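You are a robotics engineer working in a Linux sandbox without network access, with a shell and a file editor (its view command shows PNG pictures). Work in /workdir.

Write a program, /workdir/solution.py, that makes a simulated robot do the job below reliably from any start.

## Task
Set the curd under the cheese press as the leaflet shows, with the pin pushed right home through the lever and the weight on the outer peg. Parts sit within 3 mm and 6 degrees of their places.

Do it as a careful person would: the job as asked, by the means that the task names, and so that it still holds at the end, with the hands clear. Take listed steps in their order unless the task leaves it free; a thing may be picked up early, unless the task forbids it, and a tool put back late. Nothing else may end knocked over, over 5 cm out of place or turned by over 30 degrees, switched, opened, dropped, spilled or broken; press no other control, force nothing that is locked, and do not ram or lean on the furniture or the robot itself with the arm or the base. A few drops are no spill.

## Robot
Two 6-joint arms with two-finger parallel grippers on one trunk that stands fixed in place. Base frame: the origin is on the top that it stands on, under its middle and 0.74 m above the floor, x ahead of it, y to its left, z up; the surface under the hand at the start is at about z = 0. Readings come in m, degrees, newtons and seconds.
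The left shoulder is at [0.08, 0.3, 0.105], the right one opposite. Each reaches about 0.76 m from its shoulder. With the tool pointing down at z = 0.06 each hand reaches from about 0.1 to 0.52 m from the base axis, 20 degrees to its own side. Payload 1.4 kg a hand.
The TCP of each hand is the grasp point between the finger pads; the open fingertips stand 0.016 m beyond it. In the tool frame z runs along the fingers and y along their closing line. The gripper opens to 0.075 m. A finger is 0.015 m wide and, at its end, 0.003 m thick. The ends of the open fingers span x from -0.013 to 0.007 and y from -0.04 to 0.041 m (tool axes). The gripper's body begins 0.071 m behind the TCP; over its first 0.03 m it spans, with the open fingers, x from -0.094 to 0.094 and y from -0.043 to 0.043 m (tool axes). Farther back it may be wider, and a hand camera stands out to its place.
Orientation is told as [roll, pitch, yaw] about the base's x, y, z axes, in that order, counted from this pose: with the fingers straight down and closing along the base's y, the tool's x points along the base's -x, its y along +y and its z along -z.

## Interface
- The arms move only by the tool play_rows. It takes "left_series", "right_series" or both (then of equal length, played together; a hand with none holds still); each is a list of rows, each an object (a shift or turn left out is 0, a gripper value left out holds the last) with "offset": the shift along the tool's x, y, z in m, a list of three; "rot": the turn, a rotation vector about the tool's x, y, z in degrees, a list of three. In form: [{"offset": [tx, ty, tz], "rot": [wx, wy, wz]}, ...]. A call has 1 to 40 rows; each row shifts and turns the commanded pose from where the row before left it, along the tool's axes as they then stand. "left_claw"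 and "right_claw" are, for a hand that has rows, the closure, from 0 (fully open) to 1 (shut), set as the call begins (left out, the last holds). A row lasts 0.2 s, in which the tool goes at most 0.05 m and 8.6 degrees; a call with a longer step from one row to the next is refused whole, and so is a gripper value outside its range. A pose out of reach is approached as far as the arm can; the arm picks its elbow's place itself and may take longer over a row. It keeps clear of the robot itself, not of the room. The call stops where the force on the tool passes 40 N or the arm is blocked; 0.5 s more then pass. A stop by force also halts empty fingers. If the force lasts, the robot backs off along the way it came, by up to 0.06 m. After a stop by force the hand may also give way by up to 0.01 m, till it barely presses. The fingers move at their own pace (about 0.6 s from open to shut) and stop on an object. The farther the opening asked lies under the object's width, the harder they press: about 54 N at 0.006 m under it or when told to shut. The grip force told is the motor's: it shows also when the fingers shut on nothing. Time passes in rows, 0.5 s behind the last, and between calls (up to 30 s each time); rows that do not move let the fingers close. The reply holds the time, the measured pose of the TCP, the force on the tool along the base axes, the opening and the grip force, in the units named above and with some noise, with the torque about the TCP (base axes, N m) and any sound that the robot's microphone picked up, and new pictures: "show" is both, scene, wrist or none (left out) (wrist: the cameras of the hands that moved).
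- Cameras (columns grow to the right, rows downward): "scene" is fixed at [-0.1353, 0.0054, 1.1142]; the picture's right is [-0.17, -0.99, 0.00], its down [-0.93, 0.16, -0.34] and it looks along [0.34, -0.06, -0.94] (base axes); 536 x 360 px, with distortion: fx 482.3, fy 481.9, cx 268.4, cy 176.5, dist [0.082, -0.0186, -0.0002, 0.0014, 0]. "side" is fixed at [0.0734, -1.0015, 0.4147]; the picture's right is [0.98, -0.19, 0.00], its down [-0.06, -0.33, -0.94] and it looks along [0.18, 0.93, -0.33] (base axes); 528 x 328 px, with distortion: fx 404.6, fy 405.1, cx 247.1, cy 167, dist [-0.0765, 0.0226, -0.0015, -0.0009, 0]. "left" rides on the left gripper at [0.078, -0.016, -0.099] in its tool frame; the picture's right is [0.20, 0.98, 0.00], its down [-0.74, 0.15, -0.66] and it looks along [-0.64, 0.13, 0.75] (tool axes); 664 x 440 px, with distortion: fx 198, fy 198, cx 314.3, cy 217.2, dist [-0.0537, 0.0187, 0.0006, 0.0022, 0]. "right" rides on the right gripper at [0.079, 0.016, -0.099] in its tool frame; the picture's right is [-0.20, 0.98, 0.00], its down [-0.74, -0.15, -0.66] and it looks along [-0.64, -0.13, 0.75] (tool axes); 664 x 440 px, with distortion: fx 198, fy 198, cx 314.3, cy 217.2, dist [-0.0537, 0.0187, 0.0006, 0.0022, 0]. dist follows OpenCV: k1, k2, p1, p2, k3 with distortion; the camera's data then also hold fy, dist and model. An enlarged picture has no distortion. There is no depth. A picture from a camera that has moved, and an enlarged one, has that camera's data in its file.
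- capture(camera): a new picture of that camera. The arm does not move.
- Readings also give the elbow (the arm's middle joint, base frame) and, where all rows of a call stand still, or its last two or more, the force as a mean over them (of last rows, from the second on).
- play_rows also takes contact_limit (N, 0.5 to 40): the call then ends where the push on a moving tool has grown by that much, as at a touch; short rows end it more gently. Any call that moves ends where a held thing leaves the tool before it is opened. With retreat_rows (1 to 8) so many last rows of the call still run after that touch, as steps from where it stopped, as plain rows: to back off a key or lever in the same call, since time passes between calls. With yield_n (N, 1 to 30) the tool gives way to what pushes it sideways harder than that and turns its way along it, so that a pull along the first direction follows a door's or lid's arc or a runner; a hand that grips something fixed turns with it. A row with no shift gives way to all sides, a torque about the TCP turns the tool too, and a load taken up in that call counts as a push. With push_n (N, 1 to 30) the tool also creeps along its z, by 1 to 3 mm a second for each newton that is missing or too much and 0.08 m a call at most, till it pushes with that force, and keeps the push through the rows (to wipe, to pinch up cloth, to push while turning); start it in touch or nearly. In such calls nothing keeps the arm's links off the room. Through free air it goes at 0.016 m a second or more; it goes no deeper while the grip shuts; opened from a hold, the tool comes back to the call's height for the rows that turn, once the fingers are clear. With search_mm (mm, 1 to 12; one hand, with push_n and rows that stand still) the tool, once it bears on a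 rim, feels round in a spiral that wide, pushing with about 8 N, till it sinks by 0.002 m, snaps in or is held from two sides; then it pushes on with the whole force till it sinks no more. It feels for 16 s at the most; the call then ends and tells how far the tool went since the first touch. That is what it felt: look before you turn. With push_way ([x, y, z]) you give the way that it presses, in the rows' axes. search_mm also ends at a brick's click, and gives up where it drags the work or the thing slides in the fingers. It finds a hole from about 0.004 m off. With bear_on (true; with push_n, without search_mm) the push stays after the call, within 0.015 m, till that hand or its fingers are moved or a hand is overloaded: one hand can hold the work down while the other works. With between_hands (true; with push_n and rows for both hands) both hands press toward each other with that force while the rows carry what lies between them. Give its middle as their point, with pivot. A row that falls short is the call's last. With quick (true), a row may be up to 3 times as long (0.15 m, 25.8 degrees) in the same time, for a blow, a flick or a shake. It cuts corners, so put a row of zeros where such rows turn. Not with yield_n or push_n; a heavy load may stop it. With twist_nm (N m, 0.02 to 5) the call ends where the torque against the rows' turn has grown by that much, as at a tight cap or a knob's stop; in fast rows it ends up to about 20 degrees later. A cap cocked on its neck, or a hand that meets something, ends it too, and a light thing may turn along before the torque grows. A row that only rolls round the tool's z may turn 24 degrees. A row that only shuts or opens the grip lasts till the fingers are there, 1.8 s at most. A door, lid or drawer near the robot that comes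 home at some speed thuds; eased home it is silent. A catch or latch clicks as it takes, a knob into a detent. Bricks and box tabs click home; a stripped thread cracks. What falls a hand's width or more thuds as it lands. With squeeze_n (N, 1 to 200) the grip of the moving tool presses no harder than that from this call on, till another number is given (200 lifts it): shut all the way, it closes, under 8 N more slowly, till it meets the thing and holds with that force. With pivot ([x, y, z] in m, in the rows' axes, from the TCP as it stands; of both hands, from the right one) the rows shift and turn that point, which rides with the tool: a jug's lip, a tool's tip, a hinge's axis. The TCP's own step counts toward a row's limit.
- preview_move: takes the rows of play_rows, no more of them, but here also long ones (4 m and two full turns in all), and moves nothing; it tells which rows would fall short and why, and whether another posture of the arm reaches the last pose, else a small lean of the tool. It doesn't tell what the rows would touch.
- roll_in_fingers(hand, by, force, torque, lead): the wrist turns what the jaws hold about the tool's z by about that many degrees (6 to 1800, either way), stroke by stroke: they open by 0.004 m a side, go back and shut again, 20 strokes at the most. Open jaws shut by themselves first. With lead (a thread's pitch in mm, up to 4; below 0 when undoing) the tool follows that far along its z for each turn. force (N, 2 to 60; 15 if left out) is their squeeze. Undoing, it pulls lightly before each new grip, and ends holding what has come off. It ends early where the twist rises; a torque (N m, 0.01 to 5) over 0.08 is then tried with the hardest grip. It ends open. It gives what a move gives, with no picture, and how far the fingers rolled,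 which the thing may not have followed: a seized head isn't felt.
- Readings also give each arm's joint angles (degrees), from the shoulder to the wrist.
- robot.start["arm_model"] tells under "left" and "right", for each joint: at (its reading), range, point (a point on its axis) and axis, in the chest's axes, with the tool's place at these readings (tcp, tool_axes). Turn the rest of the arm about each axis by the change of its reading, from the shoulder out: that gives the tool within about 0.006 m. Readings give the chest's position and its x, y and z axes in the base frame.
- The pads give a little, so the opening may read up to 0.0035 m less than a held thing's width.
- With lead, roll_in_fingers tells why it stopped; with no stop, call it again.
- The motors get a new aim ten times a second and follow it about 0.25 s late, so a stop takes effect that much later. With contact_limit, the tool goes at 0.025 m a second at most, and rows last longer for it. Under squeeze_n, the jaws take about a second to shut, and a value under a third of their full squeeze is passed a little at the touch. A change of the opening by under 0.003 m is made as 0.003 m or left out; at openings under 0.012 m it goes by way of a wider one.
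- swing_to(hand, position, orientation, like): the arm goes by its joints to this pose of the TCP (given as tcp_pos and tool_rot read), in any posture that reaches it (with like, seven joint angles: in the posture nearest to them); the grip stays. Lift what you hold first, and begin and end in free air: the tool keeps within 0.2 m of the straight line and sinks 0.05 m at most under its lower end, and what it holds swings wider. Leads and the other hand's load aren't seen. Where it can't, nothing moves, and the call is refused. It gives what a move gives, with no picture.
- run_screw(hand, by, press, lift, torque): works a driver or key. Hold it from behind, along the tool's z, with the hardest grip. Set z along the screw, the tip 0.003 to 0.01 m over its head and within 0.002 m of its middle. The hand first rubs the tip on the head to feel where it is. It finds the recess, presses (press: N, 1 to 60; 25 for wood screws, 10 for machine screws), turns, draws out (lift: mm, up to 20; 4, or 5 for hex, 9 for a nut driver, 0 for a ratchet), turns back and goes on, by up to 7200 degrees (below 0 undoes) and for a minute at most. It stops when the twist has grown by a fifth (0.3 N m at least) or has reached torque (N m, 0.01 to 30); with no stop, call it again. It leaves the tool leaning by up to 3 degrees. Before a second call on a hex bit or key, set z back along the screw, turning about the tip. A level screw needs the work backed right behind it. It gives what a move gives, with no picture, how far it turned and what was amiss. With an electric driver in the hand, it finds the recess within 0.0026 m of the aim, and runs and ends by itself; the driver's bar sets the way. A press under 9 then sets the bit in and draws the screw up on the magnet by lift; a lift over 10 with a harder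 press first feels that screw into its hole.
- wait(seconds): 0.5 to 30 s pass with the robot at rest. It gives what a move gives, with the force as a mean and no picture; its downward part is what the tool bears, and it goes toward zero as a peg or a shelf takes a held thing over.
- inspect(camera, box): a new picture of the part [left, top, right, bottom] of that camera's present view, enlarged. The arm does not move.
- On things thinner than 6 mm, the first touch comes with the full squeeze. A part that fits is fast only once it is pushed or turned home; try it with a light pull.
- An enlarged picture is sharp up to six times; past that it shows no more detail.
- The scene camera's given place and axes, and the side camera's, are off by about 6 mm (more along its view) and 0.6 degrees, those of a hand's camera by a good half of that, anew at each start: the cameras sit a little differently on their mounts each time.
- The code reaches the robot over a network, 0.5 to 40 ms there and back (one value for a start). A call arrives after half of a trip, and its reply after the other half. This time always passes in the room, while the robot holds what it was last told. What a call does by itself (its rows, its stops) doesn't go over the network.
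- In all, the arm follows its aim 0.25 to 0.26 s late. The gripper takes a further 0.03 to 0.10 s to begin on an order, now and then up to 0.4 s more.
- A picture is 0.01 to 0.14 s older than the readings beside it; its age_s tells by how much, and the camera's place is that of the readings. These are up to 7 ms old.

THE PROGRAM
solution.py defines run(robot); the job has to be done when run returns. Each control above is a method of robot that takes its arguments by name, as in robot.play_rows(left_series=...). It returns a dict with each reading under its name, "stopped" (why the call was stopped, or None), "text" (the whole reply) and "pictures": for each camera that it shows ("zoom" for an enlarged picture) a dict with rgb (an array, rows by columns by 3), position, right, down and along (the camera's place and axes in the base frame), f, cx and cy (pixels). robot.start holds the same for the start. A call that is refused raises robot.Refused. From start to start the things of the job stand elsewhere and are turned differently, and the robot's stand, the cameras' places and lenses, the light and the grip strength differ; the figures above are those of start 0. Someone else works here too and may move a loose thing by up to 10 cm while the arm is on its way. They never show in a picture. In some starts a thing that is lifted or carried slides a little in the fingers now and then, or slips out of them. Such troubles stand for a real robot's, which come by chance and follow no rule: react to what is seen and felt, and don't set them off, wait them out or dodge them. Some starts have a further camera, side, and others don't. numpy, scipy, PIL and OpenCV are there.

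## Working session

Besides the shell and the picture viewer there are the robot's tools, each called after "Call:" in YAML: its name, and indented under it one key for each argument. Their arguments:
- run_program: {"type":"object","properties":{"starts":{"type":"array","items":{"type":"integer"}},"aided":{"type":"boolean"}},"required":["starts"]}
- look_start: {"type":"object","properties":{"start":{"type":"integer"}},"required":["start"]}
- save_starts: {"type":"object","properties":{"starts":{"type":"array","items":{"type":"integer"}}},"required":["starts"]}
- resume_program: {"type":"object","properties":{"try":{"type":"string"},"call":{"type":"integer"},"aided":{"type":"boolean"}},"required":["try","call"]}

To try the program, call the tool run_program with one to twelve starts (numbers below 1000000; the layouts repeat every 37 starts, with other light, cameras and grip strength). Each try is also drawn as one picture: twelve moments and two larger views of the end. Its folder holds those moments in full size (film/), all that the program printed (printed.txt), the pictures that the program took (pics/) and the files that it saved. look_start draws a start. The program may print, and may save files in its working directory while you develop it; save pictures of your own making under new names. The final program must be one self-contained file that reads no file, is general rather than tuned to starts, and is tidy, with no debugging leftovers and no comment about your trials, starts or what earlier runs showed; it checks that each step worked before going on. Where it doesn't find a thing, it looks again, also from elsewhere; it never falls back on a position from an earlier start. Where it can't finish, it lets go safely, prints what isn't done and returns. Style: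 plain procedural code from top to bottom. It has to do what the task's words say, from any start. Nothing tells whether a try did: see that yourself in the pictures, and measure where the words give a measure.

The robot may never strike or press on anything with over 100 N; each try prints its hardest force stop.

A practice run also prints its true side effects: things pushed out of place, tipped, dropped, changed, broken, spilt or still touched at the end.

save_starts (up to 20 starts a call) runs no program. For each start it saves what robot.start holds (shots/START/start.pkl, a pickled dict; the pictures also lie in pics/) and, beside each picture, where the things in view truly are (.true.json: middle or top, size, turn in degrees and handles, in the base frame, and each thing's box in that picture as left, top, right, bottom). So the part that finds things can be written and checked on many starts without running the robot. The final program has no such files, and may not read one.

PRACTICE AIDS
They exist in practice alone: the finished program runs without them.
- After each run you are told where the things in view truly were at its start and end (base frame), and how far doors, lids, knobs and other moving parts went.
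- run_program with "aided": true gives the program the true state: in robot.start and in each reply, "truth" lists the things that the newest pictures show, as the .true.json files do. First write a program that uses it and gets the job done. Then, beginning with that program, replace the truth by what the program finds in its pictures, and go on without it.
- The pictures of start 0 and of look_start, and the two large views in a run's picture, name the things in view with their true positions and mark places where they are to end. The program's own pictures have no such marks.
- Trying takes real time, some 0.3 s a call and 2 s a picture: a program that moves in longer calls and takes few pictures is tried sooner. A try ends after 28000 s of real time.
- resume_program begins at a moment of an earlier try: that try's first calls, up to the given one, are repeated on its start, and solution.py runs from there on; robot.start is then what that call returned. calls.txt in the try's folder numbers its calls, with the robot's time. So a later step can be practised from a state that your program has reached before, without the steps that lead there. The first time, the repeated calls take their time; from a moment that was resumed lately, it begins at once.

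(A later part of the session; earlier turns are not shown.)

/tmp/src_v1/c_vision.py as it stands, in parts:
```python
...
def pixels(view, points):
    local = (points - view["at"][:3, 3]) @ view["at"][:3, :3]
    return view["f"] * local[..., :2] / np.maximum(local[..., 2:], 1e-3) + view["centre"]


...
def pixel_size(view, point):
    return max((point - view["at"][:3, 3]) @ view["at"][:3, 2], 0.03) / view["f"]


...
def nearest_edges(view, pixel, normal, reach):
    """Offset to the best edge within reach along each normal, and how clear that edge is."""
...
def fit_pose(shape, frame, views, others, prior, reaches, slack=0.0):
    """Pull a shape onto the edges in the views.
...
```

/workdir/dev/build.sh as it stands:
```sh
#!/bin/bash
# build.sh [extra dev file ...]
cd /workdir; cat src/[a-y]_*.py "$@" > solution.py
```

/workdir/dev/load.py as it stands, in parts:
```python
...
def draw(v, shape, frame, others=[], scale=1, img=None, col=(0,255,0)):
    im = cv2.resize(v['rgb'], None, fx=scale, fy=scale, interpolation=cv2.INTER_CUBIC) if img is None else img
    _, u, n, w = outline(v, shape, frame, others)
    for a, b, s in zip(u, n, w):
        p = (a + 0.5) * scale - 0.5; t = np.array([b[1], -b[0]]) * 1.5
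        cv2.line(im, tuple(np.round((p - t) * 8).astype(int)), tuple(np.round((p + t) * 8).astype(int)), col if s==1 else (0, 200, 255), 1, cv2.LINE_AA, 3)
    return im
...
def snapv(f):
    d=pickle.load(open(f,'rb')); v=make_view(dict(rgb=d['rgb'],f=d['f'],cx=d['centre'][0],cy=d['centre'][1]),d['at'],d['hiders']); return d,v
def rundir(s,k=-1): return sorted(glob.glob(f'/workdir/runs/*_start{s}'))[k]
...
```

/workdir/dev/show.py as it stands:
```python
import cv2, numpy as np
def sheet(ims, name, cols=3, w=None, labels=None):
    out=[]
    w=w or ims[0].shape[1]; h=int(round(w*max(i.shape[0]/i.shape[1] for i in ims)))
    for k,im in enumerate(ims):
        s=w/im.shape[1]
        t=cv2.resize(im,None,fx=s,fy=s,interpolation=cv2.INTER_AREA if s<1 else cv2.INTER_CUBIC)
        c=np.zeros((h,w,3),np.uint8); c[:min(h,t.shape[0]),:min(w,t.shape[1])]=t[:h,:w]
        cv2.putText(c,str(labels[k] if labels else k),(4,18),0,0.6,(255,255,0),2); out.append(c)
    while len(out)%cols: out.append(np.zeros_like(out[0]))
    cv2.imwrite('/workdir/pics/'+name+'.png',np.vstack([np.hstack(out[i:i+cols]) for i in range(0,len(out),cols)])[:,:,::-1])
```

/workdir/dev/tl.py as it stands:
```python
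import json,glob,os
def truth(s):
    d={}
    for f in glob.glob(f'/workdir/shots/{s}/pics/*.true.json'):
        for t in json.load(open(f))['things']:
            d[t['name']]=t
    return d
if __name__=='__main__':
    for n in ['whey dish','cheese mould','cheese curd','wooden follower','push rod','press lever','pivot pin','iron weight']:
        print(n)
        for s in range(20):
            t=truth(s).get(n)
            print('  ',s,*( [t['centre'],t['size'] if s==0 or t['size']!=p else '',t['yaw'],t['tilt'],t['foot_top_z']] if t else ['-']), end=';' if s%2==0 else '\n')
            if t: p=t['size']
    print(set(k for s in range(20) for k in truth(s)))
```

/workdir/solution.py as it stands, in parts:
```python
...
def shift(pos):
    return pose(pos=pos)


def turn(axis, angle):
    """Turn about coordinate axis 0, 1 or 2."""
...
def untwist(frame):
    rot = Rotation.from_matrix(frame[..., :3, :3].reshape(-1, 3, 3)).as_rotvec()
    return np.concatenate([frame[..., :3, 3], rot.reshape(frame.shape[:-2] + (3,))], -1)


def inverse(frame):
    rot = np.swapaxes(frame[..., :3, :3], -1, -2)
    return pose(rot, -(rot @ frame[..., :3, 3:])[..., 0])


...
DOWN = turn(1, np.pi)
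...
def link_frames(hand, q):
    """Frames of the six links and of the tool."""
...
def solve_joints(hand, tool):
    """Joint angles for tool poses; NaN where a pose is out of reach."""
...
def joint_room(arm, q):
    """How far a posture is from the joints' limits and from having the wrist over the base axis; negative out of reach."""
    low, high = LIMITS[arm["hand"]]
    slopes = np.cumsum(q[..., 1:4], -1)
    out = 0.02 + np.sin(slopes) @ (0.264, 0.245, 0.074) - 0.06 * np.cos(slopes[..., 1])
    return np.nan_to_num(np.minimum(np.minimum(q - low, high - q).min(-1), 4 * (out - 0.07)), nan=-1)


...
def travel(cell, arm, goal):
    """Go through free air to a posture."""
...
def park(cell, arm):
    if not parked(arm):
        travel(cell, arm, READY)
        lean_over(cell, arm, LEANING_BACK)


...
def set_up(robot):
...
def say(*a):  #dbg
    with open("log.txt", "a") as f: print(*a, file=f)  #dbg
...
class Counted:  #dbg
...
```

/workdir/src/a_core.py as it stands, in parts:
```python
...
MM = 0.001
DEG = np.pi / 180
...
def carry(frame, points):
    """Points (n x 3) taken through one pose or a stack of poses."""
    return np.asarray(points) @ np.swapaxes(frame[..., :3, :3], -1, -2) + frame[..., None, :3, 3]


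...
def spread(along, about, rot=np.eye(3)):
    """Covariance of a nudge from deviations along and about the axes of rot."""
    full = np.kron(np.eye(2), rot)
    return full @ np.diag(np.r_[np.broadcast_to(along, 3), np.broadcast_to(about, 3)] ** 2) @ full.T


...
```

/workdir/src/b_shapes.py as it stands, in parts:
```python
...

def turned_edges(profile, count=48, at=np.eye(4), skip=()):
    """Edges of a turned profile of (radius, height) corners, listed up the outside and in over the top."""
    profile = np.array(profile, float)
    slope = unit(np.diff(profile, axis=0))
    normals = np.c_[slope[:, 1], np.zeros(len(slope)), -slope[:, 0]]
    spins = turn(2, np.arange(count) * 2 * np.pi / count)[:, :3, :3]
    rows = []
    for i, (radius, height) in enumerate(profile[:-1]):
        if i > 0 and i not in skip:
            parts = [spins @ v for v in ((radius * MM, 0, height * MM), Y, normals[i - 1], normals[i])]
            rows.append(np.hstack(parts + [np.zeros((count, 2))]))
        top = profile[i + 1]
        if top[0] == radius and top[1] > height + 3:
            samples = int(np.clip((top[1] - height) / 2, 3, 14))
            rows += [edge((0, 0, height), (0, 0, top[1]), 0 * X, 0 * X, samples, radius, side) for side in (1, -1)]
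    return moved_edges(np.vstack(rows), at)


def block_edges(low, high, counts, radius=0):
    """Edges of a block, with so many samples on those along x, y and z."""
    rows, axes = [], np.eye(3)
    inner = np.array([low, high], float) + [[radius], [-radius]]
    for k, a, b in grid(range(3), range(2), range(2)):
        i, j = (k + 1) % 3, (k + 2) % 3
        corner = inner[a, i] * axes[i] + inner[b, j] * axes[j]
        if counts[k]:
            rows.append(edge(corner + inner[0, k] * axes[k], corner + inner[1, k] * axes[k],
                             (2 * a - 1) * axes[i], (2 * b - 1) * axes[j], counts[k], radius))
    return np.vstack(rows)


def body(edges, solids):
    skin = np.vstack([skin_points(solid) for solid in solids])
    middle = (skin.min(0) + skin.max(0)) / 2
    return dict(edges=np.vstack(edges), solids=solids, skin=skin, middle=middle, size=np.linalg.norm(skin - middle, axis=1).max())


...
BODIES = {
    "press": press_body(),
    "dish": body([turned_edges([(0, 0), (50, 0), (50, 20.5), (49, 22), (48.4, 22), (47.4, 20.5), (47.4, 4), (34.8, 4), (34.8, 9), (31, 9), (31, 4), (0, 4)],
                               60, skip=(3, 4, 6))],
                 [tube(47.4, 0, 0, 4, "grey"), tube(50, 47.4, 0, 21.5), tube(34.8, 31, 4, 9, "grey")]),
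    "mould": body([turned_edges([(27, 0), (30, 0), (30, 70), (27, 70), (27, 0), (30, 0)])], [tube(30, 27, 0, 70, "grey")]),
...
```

View /workdir/pics/a.png

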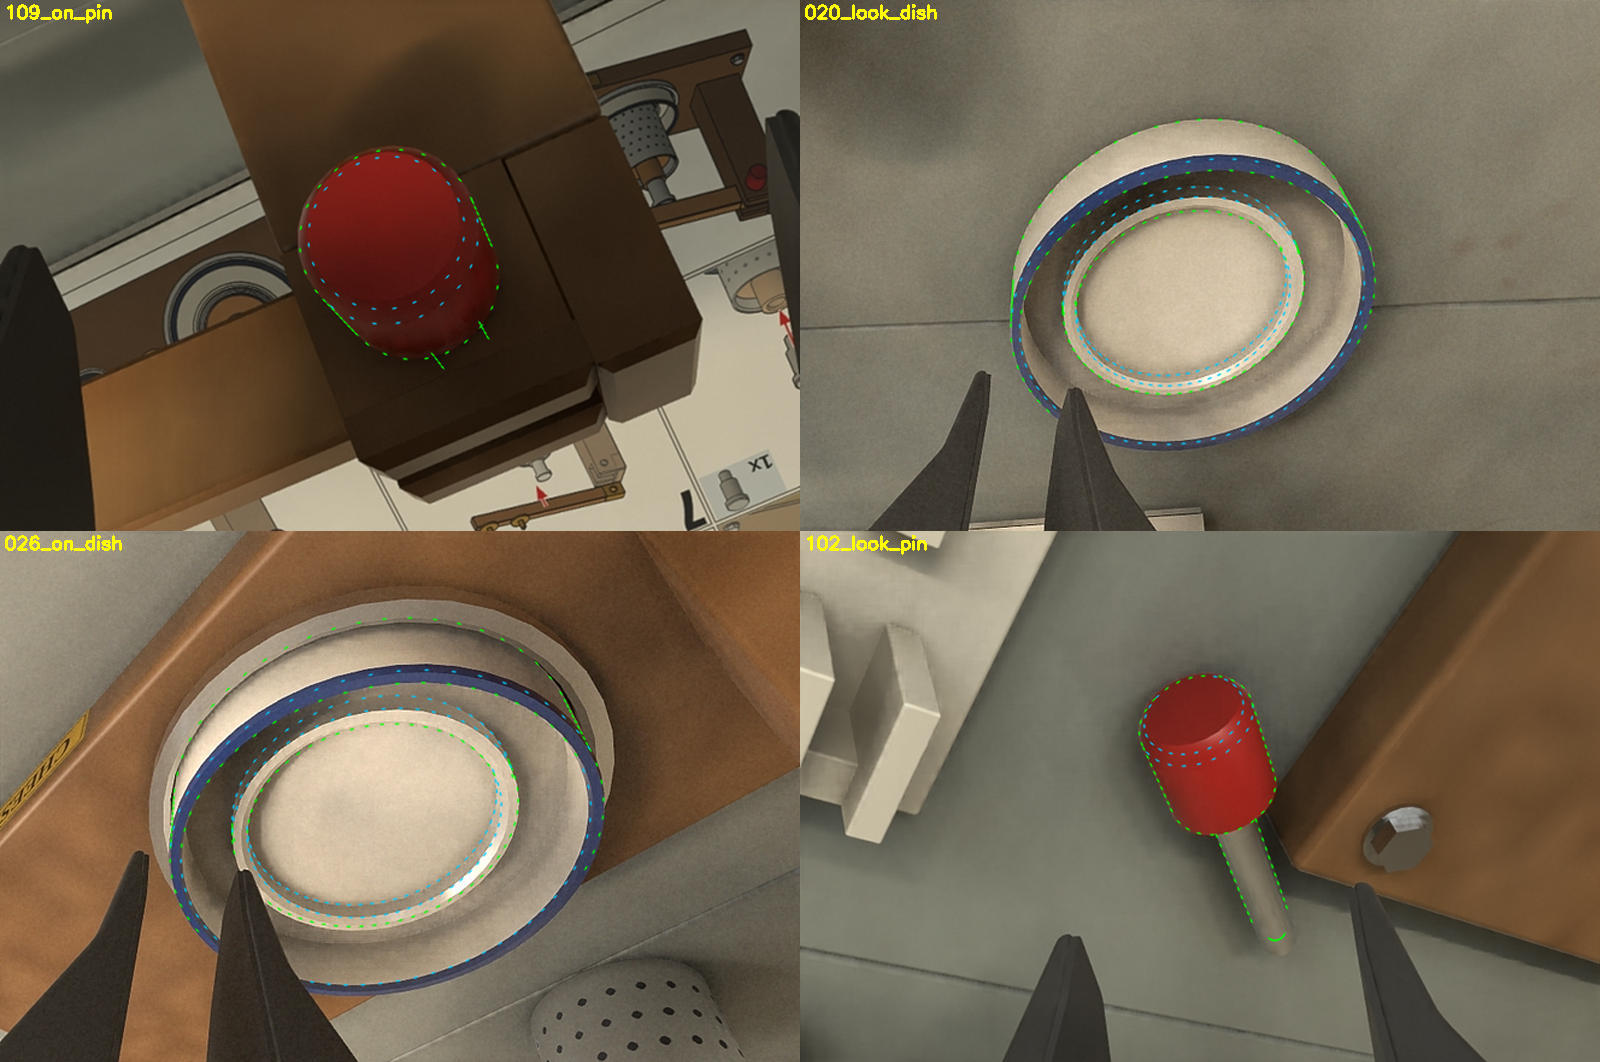

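```bash
cd /workdir/dev && python - <<'E'
from load import *
ims=[]
for f in [rundir(8)+'/v081_grip_pin.pkl',rundir(8)+'/v079_grip_pin.pkl',rundir(8)+'/v075_look_pin.pkl',rundir(8)+'/v078_look_pin.pkl',rundir(0)+'/v103_grip_pin.pkl',rundir(0)+'/v106_grip_pin.pkl']:
    d,v=snapv(f); T=d['things']['pin']; p=pixels(v,carry(T,BODIES['pin']['skin'])); lo=(p.min(0)-25).clip(0).astype(int); hi=(p.max(0)+25).astype(int)
    v['rgb']=(255*(v['rgb']/255.)**0.6).astype(np.uint8)
    im=draw(v,BODIES['pin'],T,scale=3)[3*lo[1]:3*hi[1],3*lo[0]:3*hi[0]]
    s=max(im.shape[:2]); c=np.zeros((s,s,3),np.uint8); c[:im.shape[0],:im.shape[1]]=im; ims.append(c)
sheet(ims,'a',3,560)
E
```

```text
(no output)
```

View /workdir/pics/a.png

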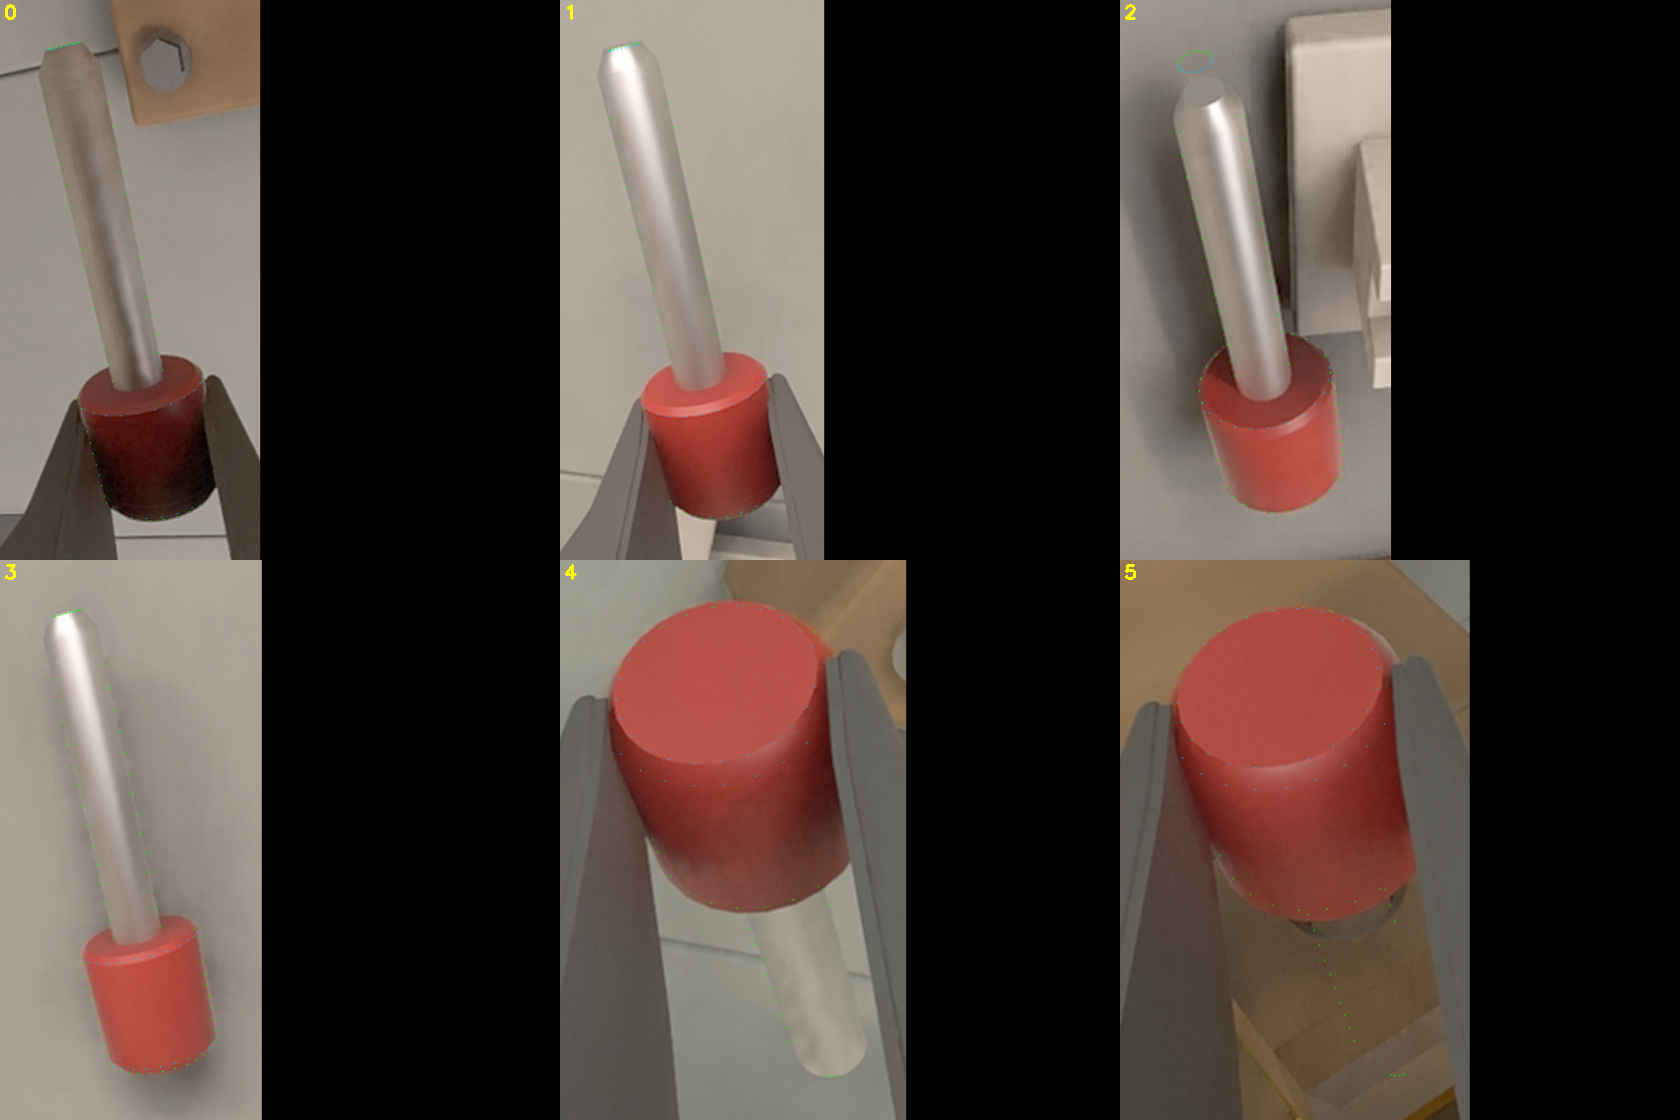

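View /workdir/pics/a.png

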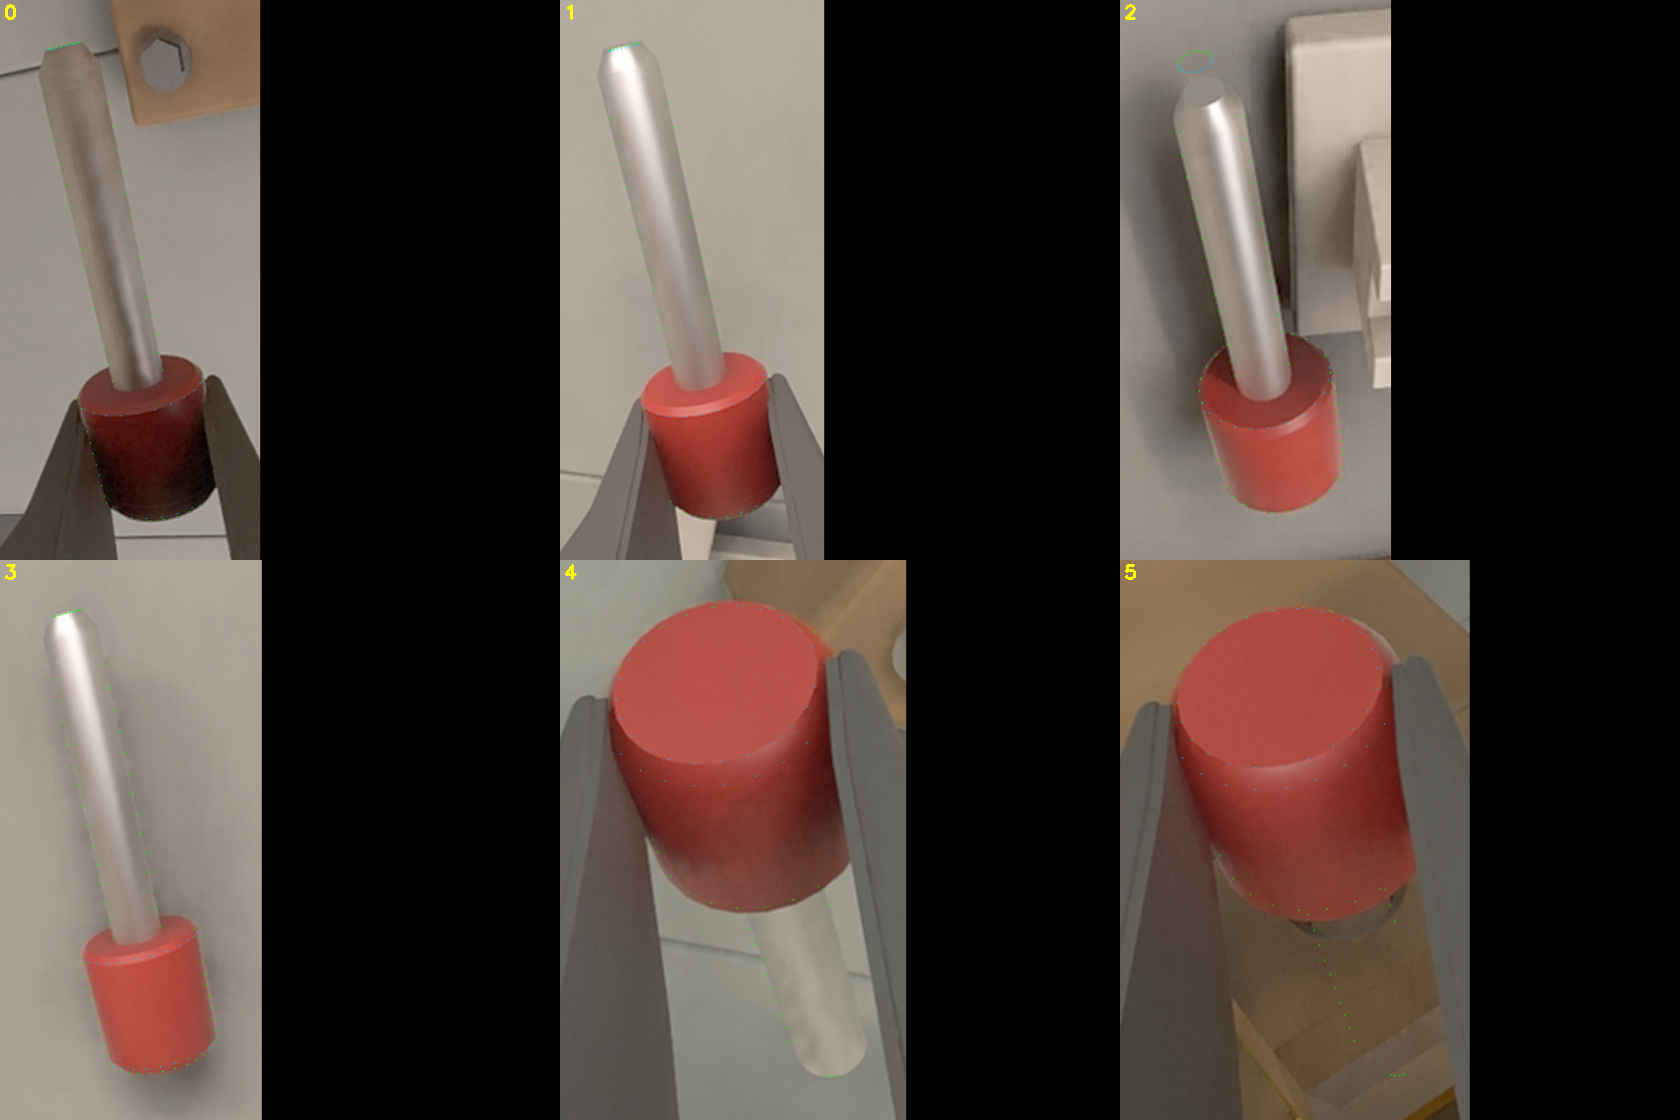

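```bash
cd /workdir/dev && pkill -f r_pin.py; cat >> refine.py <<'E'
src=open('/workdir/src/b_shapes.py').read(); code=src[src.index('def turned_edges'):src.index('def block_edges')]
exec(code.replace("int(np.clip((top[1] - height) / 2, 3, 14))","10"))
E
(timeout 550 python r_pin.py > /tmp/pin.txt 2>&1 &) ; timeout 550 python r_dish.py 2>&1 | tail -30; cat /tmp/pin.txt
```

```text
[49.78 21.58  2.56 47.47 34.72  9.43 30.86  3.52  2.16] share 0.45
[49.77 21.62  2.62 47.44 34.73  9.45 30.84  3.43  2.2 ] share 0.71
[49.72 21.73  2.73 47.43 34.7   9.55 30.8   3.51  2.27] share 0.74
[49.72 21.74  2.75 47.43 34.7   9.57 30.78  3.53  2.27] share 0.74
[49.72 21.74  2.76 47.43 34.7   9.67 30.78  3.54  2.27] share 0.75
[49.71 21.76  2.77 47.43 34.7   9.69 30.78  3.55  2.27] share 0.74
rt0/v020_look_dish.pkl [366.5 280.5  -1.3] [ 0.1 -0.1]
rt1/v020_look_dish.pkl [130.7 135.    0.8] [0.6 0. ]
rt6/v020_look_dish.pkl [448.8  36.5  -1.1] [ 0.1 -0. ]
rt8/v022_look_dish.pkl [444.1   7.9  -0.2] [ 0.  -0.1]
tart0/v026_on_dish.pkl [251.  -35.3  19.8] [-0.   0.2]
tart1/v026_on_dish.pkl [300.7  15.3  20.1] [ 0.9 -0.1]
tart6/v026_on_dish.pkl [299.4 -36.2  20.3] [-0.1  0.1]
tart8/v028_on_dish.pkl [299.6  15.8  19.8] [0.1 0.2]
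[30.8  3.6] 306 0.66
[30.8  9.7] 480 0.28
[34.7  3.6] 205 0.73
[34.7  9.7] 467 0.97
[34.7 99. ] 160 0.96
[47.4  3.6] 295 0.53
[47.4 19.5] 291 0.95
[47.4 21.8] 449 0.78
[49.7  0. ] 107 0.72
[49.7 19. ] 153 0.93
[49.7 21.8] 447 0.93
[49.7 99. ] 160 0.66
[ 9.89 20.14  1.44  0.06  3.98 47.18  1.92  3.99] share 0.45
[ 9.86 20.08  1.39 -0.05  4.   47.36  2.24  4.  ] share 0.79
[ 9.85 20.14  1.37 -0.02  3.99 47.24  2.25  4.  ] share 0.81
[ 9.85 20.14  1.37 -0.02  3.99 47.26  2.26  4.  ] share 0.82
[ 9.86 20.15  1.38 -0.02  3.99 47.28  2.25  4.  ] share 0.83
```

```bash
sleep 20; tail -22 /tmp/pin.txt
```

```text
[ 9.89 20.14  1.44  0.06  3.98 47.18  1.92  3.99] share 0.45
[ 9.86 20.08  1.39 -0.05  4.   47.36  2.24  4.  ] share 0.79
[ 9.85 20.14  1.37 -0.02  3.99 47.24  2.25  4.  ] share 0.81
[ 9.85 20.14  1.37 -0.02  3.99 47.26  2.26  4.  ] share 0.82
[ 9.86 20.15  1.38 -0.02  3.99 47.28  2.25  4.  ] share 0.83
[ 9.87 20.15  1.38 -0.02  3.99 47.28  2.25  4.  ] share 0.82
art8/v075_look_pin.pkl [ 288.9 -203.4   10.2] tilt -0.2
art8/v078_look_pin.pkl [ 370.  -384.5    9.8] tilt 1.7
art8/v088_look_pin.pkl [132.3 -77.4   9.8] tilt -0.1
art8/v093_look_pin.pkl [463.3 329.6   9.6] tilt 0.3
art0/v102_look_pin.pkl [ 309.3 -206.8   10. ] tilt -0.1
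art8/v081_grip_pin.pkl [219.3 103.9 150.2] tilt 0.7
art8/v079_grip_pin.pkl [ 370.8 -384.4   48.7] tilt 1.1
art8/v076_grip_pin.pkl [ 289.  -204.7   50. ] tilt 0.7
art8/v089_grip_pin.pkl [132.1 -78.7  49.7] tilt -0.2
art0/v103_grip_pin.pkl [ 309.9 -204.5   45.9] tilt 0.1
[ 2.2 47.3] 149 0.7
[ 4. 99.] 168 0.79
[  8.5 -20.1] 139 0.96
[  9.9 -18.8] 128 0.64
[9.9 0. ] 281 0.88
[ 9.9 99. ] 119 0.92
```

View /workdir/pics/a.png

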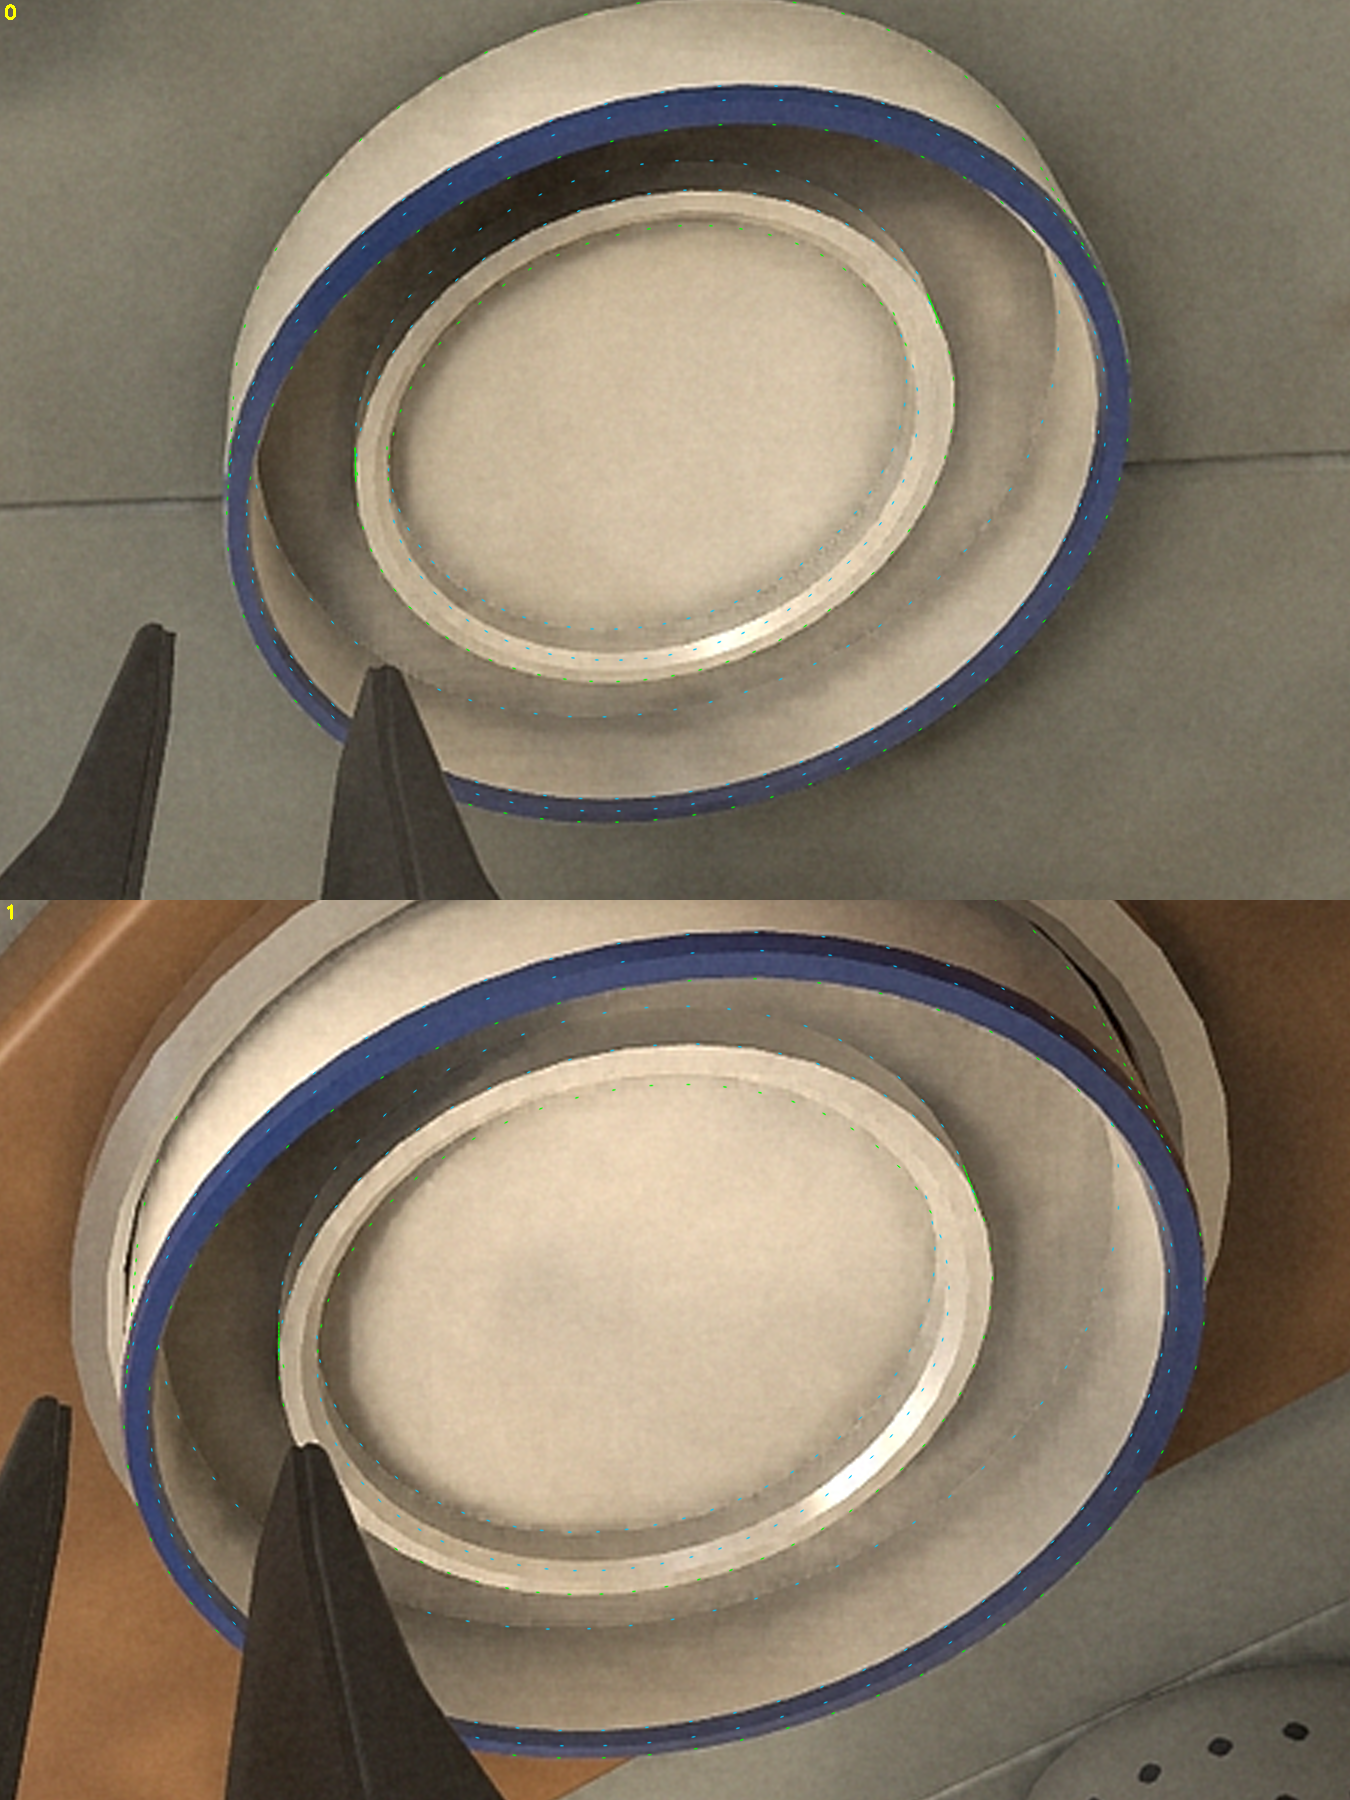

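```bash
cd /workdir/dev && cat > r_all.py <<'E'
from refine import *
P={'dish':([(0,0),(49.8,0),(49.8,19.2),(49.8,21.8),(47.4,21.8),(47.4,19.4),(47.4,3.7),(34.7,3.7),(34.7,9.7),(32.5,9.7),(30.8,8),(30.8,3.7),(0,3.7)],[(9,0),(10,1)]),
'mould':([(27,0),(30,0),(30,70),(27.6,70),(27,69),(27,0),(30,0)],[((1,2,6),0),(3,0),((0,4,5),0),(4,1)]),
'curd':([(0,0),(23,0),(25.2,3.5),(25.2,44.2),(23,48),(0,48)],[(1,0),((2,3),0),(2,1),(3,1),(4,0)]),
'follower':([(0,0),(24.5,0),(26,1.5),(26,11.5),(25,12.5),(12,12.5),(12,36),(8.1,36),(6.6,34.5),(6.6,20)],[(1,0),((2,3),0),(2,1),(3,1),(4,0),((4,5),1),((5,6),0),(7,0),((8,9),0),(8,1)]),
'rod':([(0,0),(5.2,0),(6,0.8),(6,14),(9,14),(9,38),(12,38),(12,43),(11,44),(0,44)],[(1,0),((2,3),0),(2,1),((3,4),1),((4,5),0),((5,6),1),((6,7),0),(7,1),(8,0)]),
'weight':([(0,0),(21,0),(22.5,1.5),(22.5,43),(20.5,45),(0,45)],[(1,0),((2,3),0),(2,1),(3,1),(4,0)])}
for name in sys.argv[1:]:
    prof,pars=P[name]
    def make(p):
        q=np.array(prof,float)
        for (i,c),x in zip(pars,p): q[np.atleast_1d(i),c]=x
        return body([turned_edges(q,40)],[dict(s,**({'radii':(s['radii'][0]-.3*MM,s['radii'][1]+(.3*MM if s['radii'][1] else 0))})) for s in BODIES[name]['solids']])
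    its=[]
    for s in (0,1,6,8,9):
        for tag in ('look',)+(('grip',) if name!='curd' else ()):
            for f in sorted(glob.glob(rundir(s)+f'/v*{tag}_{name}.pkl'))[:1 if s!=0 else 2]:
                i=item(f,name,(2,2,1.5),(1,1,1))
                if fit_pose(BODIES[name],i['T'],[i['v']],[],(i['T'],spread(MM,DEG)),[MM])[2]>.55: its.append(i)
    th,T,st=refine(name,make,[prof[np.atleast_1d(i)[0]][c] for i,c in pars],[1]*len(pars),its,4)
    sh=make(th); E=sh['edges']; key=np.round(np.c_[np.hypot(E[:,0],E[:,1])+E[:,12],np.where(E[:,13]!=0,99,E[:,2]*1000)/1000]*1000,1); S=np.zeros((len(E),4))
    for i,t in zip(its,T):
        v=i['v']; ids,pts,px,n,w=outline2(v,sh,t,[]); sc=pixel_size(v,pts.mean(0)); off,clear=nearest_edges(v,px,n,max(2,.5*MM/sc)); ok=(clear>.1)*(abs(off)<max(1,.35*MM/sc))
        for c,m in ((0,w==1),(2,w<1)): S[ids[m],c]+=1; S[ids[m],c+1]+=ok[m]
    print(name,len(its),'views')
    for k in np.unique(key,axis=0): a=S[(key==k).all(1)].sum(0); print('  ',k,'rim %d %.2f crease %d %.2f'%(a[0],a[1]/max(1,a[0]),a[2],a[3]/max(1,a[2])))
E
sed -i "s/        print(th.round(2),'share/        if it==iters-1: print(th.round(2),'share/" refine.py
(timeout 570 python r_all.py dish mould curd > /tmp/o1.txt 2>&1 &) ; timeout 560 python r_all.py follower rod weight 2>&1 | tail -50; cat /tmp/o1.txt
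```

```text
[24.5  26.05  1.51 10.94 25.23 12.22 11.98  8.11  6.56 34.49] share 0.93
follower 9 views
   [ 6.6 34.5] rim 126 1.00 crease 191 1.00
   [ 8.1 36. ] rim 43 1.00 crease 317 0.91
   [12.  12.2] rim 35 0.86 crease 157 0.90
   [12. 36.] rim 162 0.99 crease 140 0.94
   [12. 99.] rim 114 0.96 crease 0 0.00
   [24.5  0. ] rim 0 0.00 crease 0 0.00
   [25.2 12.2] rim 37 1.00 crease 248 0.71
   [26.   1.5] rim 131 1.00 crease 0 0.00
   [26.  10.9] rim 118 1.00 crease 131 0.95
   [26. 99.] rim 180 0.99 crease 0 0.00
[ 4.06  6.04  0.93 13.58  9.05 37.81 11.99 42.91 11.02] share 0.83
rod 8 views
   [4.1 0. ] rim 16 1.00 crease 0 0.00
   [6.  0.9] rim 138 0.95 crease 16 0.94
   [ 6.  13.6] rim 23 0.00 crease 0 0.00
   [ 6. 99.] rim 108 0.81 crease 0 0.00
   [ 9.1 13.6] rim 153 0.69 crease 0 0.00
   [ 9.1 37.8] rim 40 0.28 crease 0 0.00
   [ 9.1 99. ] rim 132 0.93 crease 0 0.00
   [11. 44.] rim 103 0.97 crease 192 0.95
   [12.  37.8] rim 136 0.62 crease 0 0.00
   [12.  42.9] rim 41 0.90 crease 135 0.97
   [12. 99.] rim 90 0.89 crease 0 0.00
[20.99 22.45  1.27 42.94 20.48] share 0.92
weight 7 views
   [20.5 45. ] rim 120 0.99 crease 156 0.89
   [21.  0.] rim 33 1.00 crease 0 0.00
   [22.4  1.3] rim 91 0.97 crease 33 0.76
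   [22.4 42.9] rim 25 1.00 crease 121 0.80
   [22.4 99. ] rim 100 0.98 crease 0 0.00
[32.45  8.05] share 0.82
dish 7 views
   [30.8  3.7] rim 30 0.37 crease 170 0.74
   [30.8  8.1] rim 110 0.88 crease 170 0.95
   [32.5  9.7] rim 0 0.00 crease 265 0.80
   [34.7  3.7] rim 24 0.50 crease 89 0.82
   [34.7  9.7] rim 158 1.00 crease 100 0.99
   [34.7 99. ] rim 110 0.99 crease 0 0.00
   [47.4  3.7] rim 6 0.83 crease 151 0.45
   [47.4 19.4] rim 0 0.00 crease 150 0.97
   [47.4 21.8] rim 84 1.00 crease 147 0.71
   [49.8  0. ] rim 82 0.79 crease 0 0.00
   [49.8 19.2] rim 0 0.00 crease 81 0.96
   [49.8 21.8] rim 146 1.00 crease 79 0.81
   [49.8 99. ] rim 110 0.53 crease 0 0.00
[30.33 26.95 27.08 69.15] share 0.79
mould 11 views
   [27. 70.] rim 197 0.81 crease 243 0.64
   [27.1  0. ] rim 182 0.99 crease 0 0.00
   [27.1 69.1] rim 65 1.00 crease 243 0.97
   [30.3  0. ] rim 124 0.87 crease 0 0.00
   [30.3 70. ] rim 287 0.84 crease 121 0.31
   [30.3 99. ] rim 181 0.73 crease 0 0.00
[22.84 25.19  3.17 44.75 22.93] share 0.89
curd 5 views
   [22.8  0. ] rim 14 1.00 crease 0 0.00
   [22.9 48. ] rim 46 1.00 crease 154 0.84
   [25.2  3.2] rim 44 1.00 crease 14 0.71
   [25.2 44.7] rim 96 0.99 crease 58 0.52
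   [25.2 99. ] rim 100 1.00 crease 0 0.00
```

```bash
cd /workdir/dev && python - <<'E'
from load import *
ims=[]
for f in [sorted(glob.glob(rundir(s)+'/v*grip_mould.pkl'))[0] for s in (0,8)]+[sorted(glob.glob(rundir(1)+'/v*on_mould.pkl'))[0]]:
    d,v=snapv(f); T=d['things']['mould']; p=pixels(v,carry(T,BODIES['mould']['skin'][BODIES['mould']['skin'][:,2]>0.06])); lo=(p.min(0)-12).clip(0).astype(int); hi=(p.max(0)+12).astype(int)
    im=draw(v,BODIES['mould'],T,scale=2)[2*lo[1]:2*hi[1],2*lo[0]:2*hi[0]]; ims.append(im)
sheet(ims,'a',3,560)
E
```

```text
(no output)
```

View /workdir/pics/a.png

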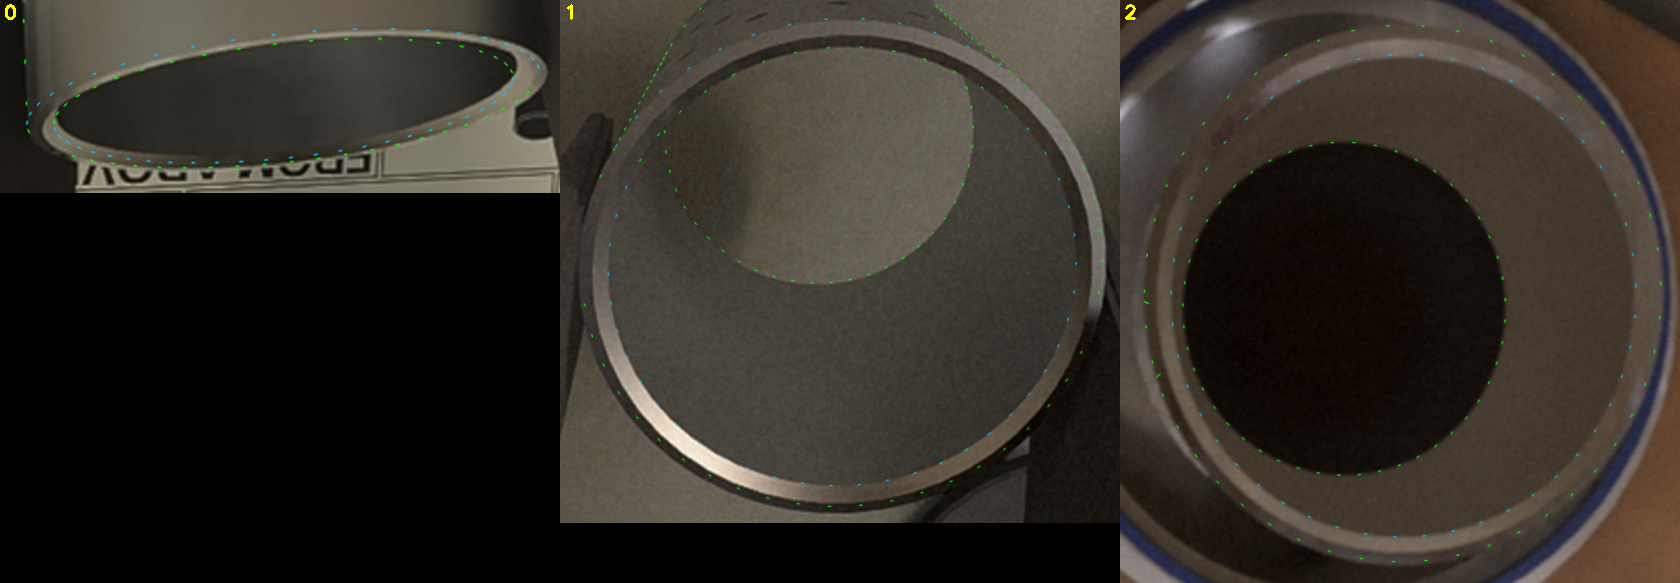

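```bash
cd /workdir/dev && sed -i "s/'mould':(\[(27,0),(30,0),(30,70),(27.6,70),(27,69),(27,0),(30,0)\]/'mould':([(27,0),(30,0),(30,70),(28.5,70),(27,68.5),(27,0),(30,0)]/" r_all.py && python r_all.py mould; cat > x6.py <<'E'
def run(robot):
    cell = set_up(robot); cell["robot"] = Counted(robot)
    for a in cell["arms"].values(): a["calibrated"] = True
    park(cell, cell["arms"]["left"])
    arm = cell["arms"]["right"]; rng = np.random.default_rng(1); out = []
    def ask(hand, q0, q1):
        qs = np.linspace(q0, q1, 40); tools = np.concatenate([[cell["arms"][hand]["read"]], link_frames(hand, qs[1:])[-1]])
        rows = [dict(offset=s[:3].tolist(), rot=np.degrees(s[3:]).tolist()) for s in untwist(inverse(tools[:-1]) @ tools[1:])]
        try: t = robot.preview_move(**{hand + "_series": rows})["text"]
        except robot.Refused as e: t = "REFUSED " + str(e)
        out.append((hand, qs, t)); say(hand, np.degrees(q1).round(), t[:400].replace("\n", " | "))
    def targets(n, centre, rmin, rmax, maxlean):
        r = rng.uniform(rmin, rmax, n); a = rng.uniform(0, 2 * np.pi, n)
        p = centre + np.c_[r * np.cos(a), r * np.sin(a), rng.uniform(0.01, 0.06, n)]
        return shift(p) @ turn(2, rng.uniform(0, 7, n)) @ turn(1, rng.uniform(0, maxlean, n)) @ turn(2, rng.uniform(0, 7, n)) @ DOWN
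    q = solve_joints("right", targets(40000, np.array([0.06, -0.3, 0]), 0.06, 0.15, 0.6)); q = q[(joint_room(arm, q) > 0.03) & (abs(q[:, 0]) < 1.5)]
    for g in q[:250]: ask("right", arm["q"], g)
    q = solve_joints("right", targets(40000, np.array([0.06, 0.3, 0]), 0.03, 0.11, 1.1)); q = q[joint_room(arm, q) > 0.03]
    travel(cell, arm, np.radians([60, 10, 80, 40, 0, 0]))
    for g in q[:200]: ask("right", arm["q"], g)
    pickle.dump((out, {h: a["q"] for h, a in cell["arms"].items()}), open("prev.pkl", "wb"))
E
./build.sh dev/x6.py; echo "RESUME=''" >> ../solution.py
```

```text
[30.15 28.59 27.01 68.45] share 0.89
mould 11 views
   [27.  0.] rim 181 0.98 crease 0 0.00
   [27.  68.5] rim 56 0.93 crease 308 0.93
   [28.6 70. ] rim 61 0.98 crease 379 0.89
   [30.2  0. ] rim 125 0.87 crease 0 0.00
   [30.2 70. ] rim 291 0.90 crease 122 0.75
   [30.2 99. ] rim 177 0.79 crease 0 0.00
```

Call:
run_program:
  starts: [1]

```text
start 1: the program ran to its end; ended at 21 s after 455 calls; force stops 0; side effects: none; picture: runs/017_start1/film.png
truly, at the start (base frame, m): whey dish middle [0.131, 0.133, 0.011], turned 6.0 degrees; cheese mould middle [0.154, -0.115, 0.035], turned -61.0 degrees; cheese curd middle [0.209, 0.368, 0.029], turned -110.0 degrees; wooden follower middle [0.158, -0.308, 0.018], turned 152.0 degrees; push rod middle [0.172, -0.003, 0.022], turned 17.0 degrees; press lever middle [0.461, -0.301, 0.035], turned -83.0 degrees; pivot pin middle [0.327, -0.314, 0.01], turned -24.0 degrees; iron weight middle [0.359, -0.448, 0.023], turned 143.0 degrees; lever rest middle [0.461, -0.304, 0.007], turned -83.0 degrees; pin rest middle [0.35, -0.225, 0.014], turned -90.0 degrees; rod rest middle [0.255, -0.315, 0.01], turned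 -90.0 degrees; curd slate middle [0.262, 0.363, 0.004], turned -90.0 degrees; ripening cheese middle [0.65, -0.365, 0.034], turned -90.0 degrees; ripening cheese middle [0.65, -0.44, 0.034], turned -90.0 degrees; ripening slats middle [0.65, -0.44, 0.007], turned -90.0 degrees; leaflet middle [0.612, 0.062, 0.133], turned -87.0 degrees
truly, at the end (base frame, m): whey dish middle [0.131, 0.133, 0.011], turned 6.0 degrees; cheese mould middle [0.154, -0.115, 0.035], turned -61.0 degrees; cheese curd middle [0.209, 0.368, 0.029], turned -110.0 degrees; wooden follower middle [0.158, -0.308, 0.018], turned 152.0 degrees; push rod middle [0.172, -0.003, 0.022], turned 17.0 degrees; press lever middle [0.461, -0.301, 0.035], turned -83.0 degrees; pivot pin middle [0.327, -0.314, 0.01], turned -24.0 degrees; iron weight middle [0.359, -0.448, 0.023], turned 143.0 degrees; leaflet middle [0.612, 0.062, 0.133], turned -87.0 degrees; curd slate middle [0.262, 0.363, 0.004], turned -90.0 degrees; pin rest middle [0.35, -0.225, 0.014], turned -90.0 degrees
```

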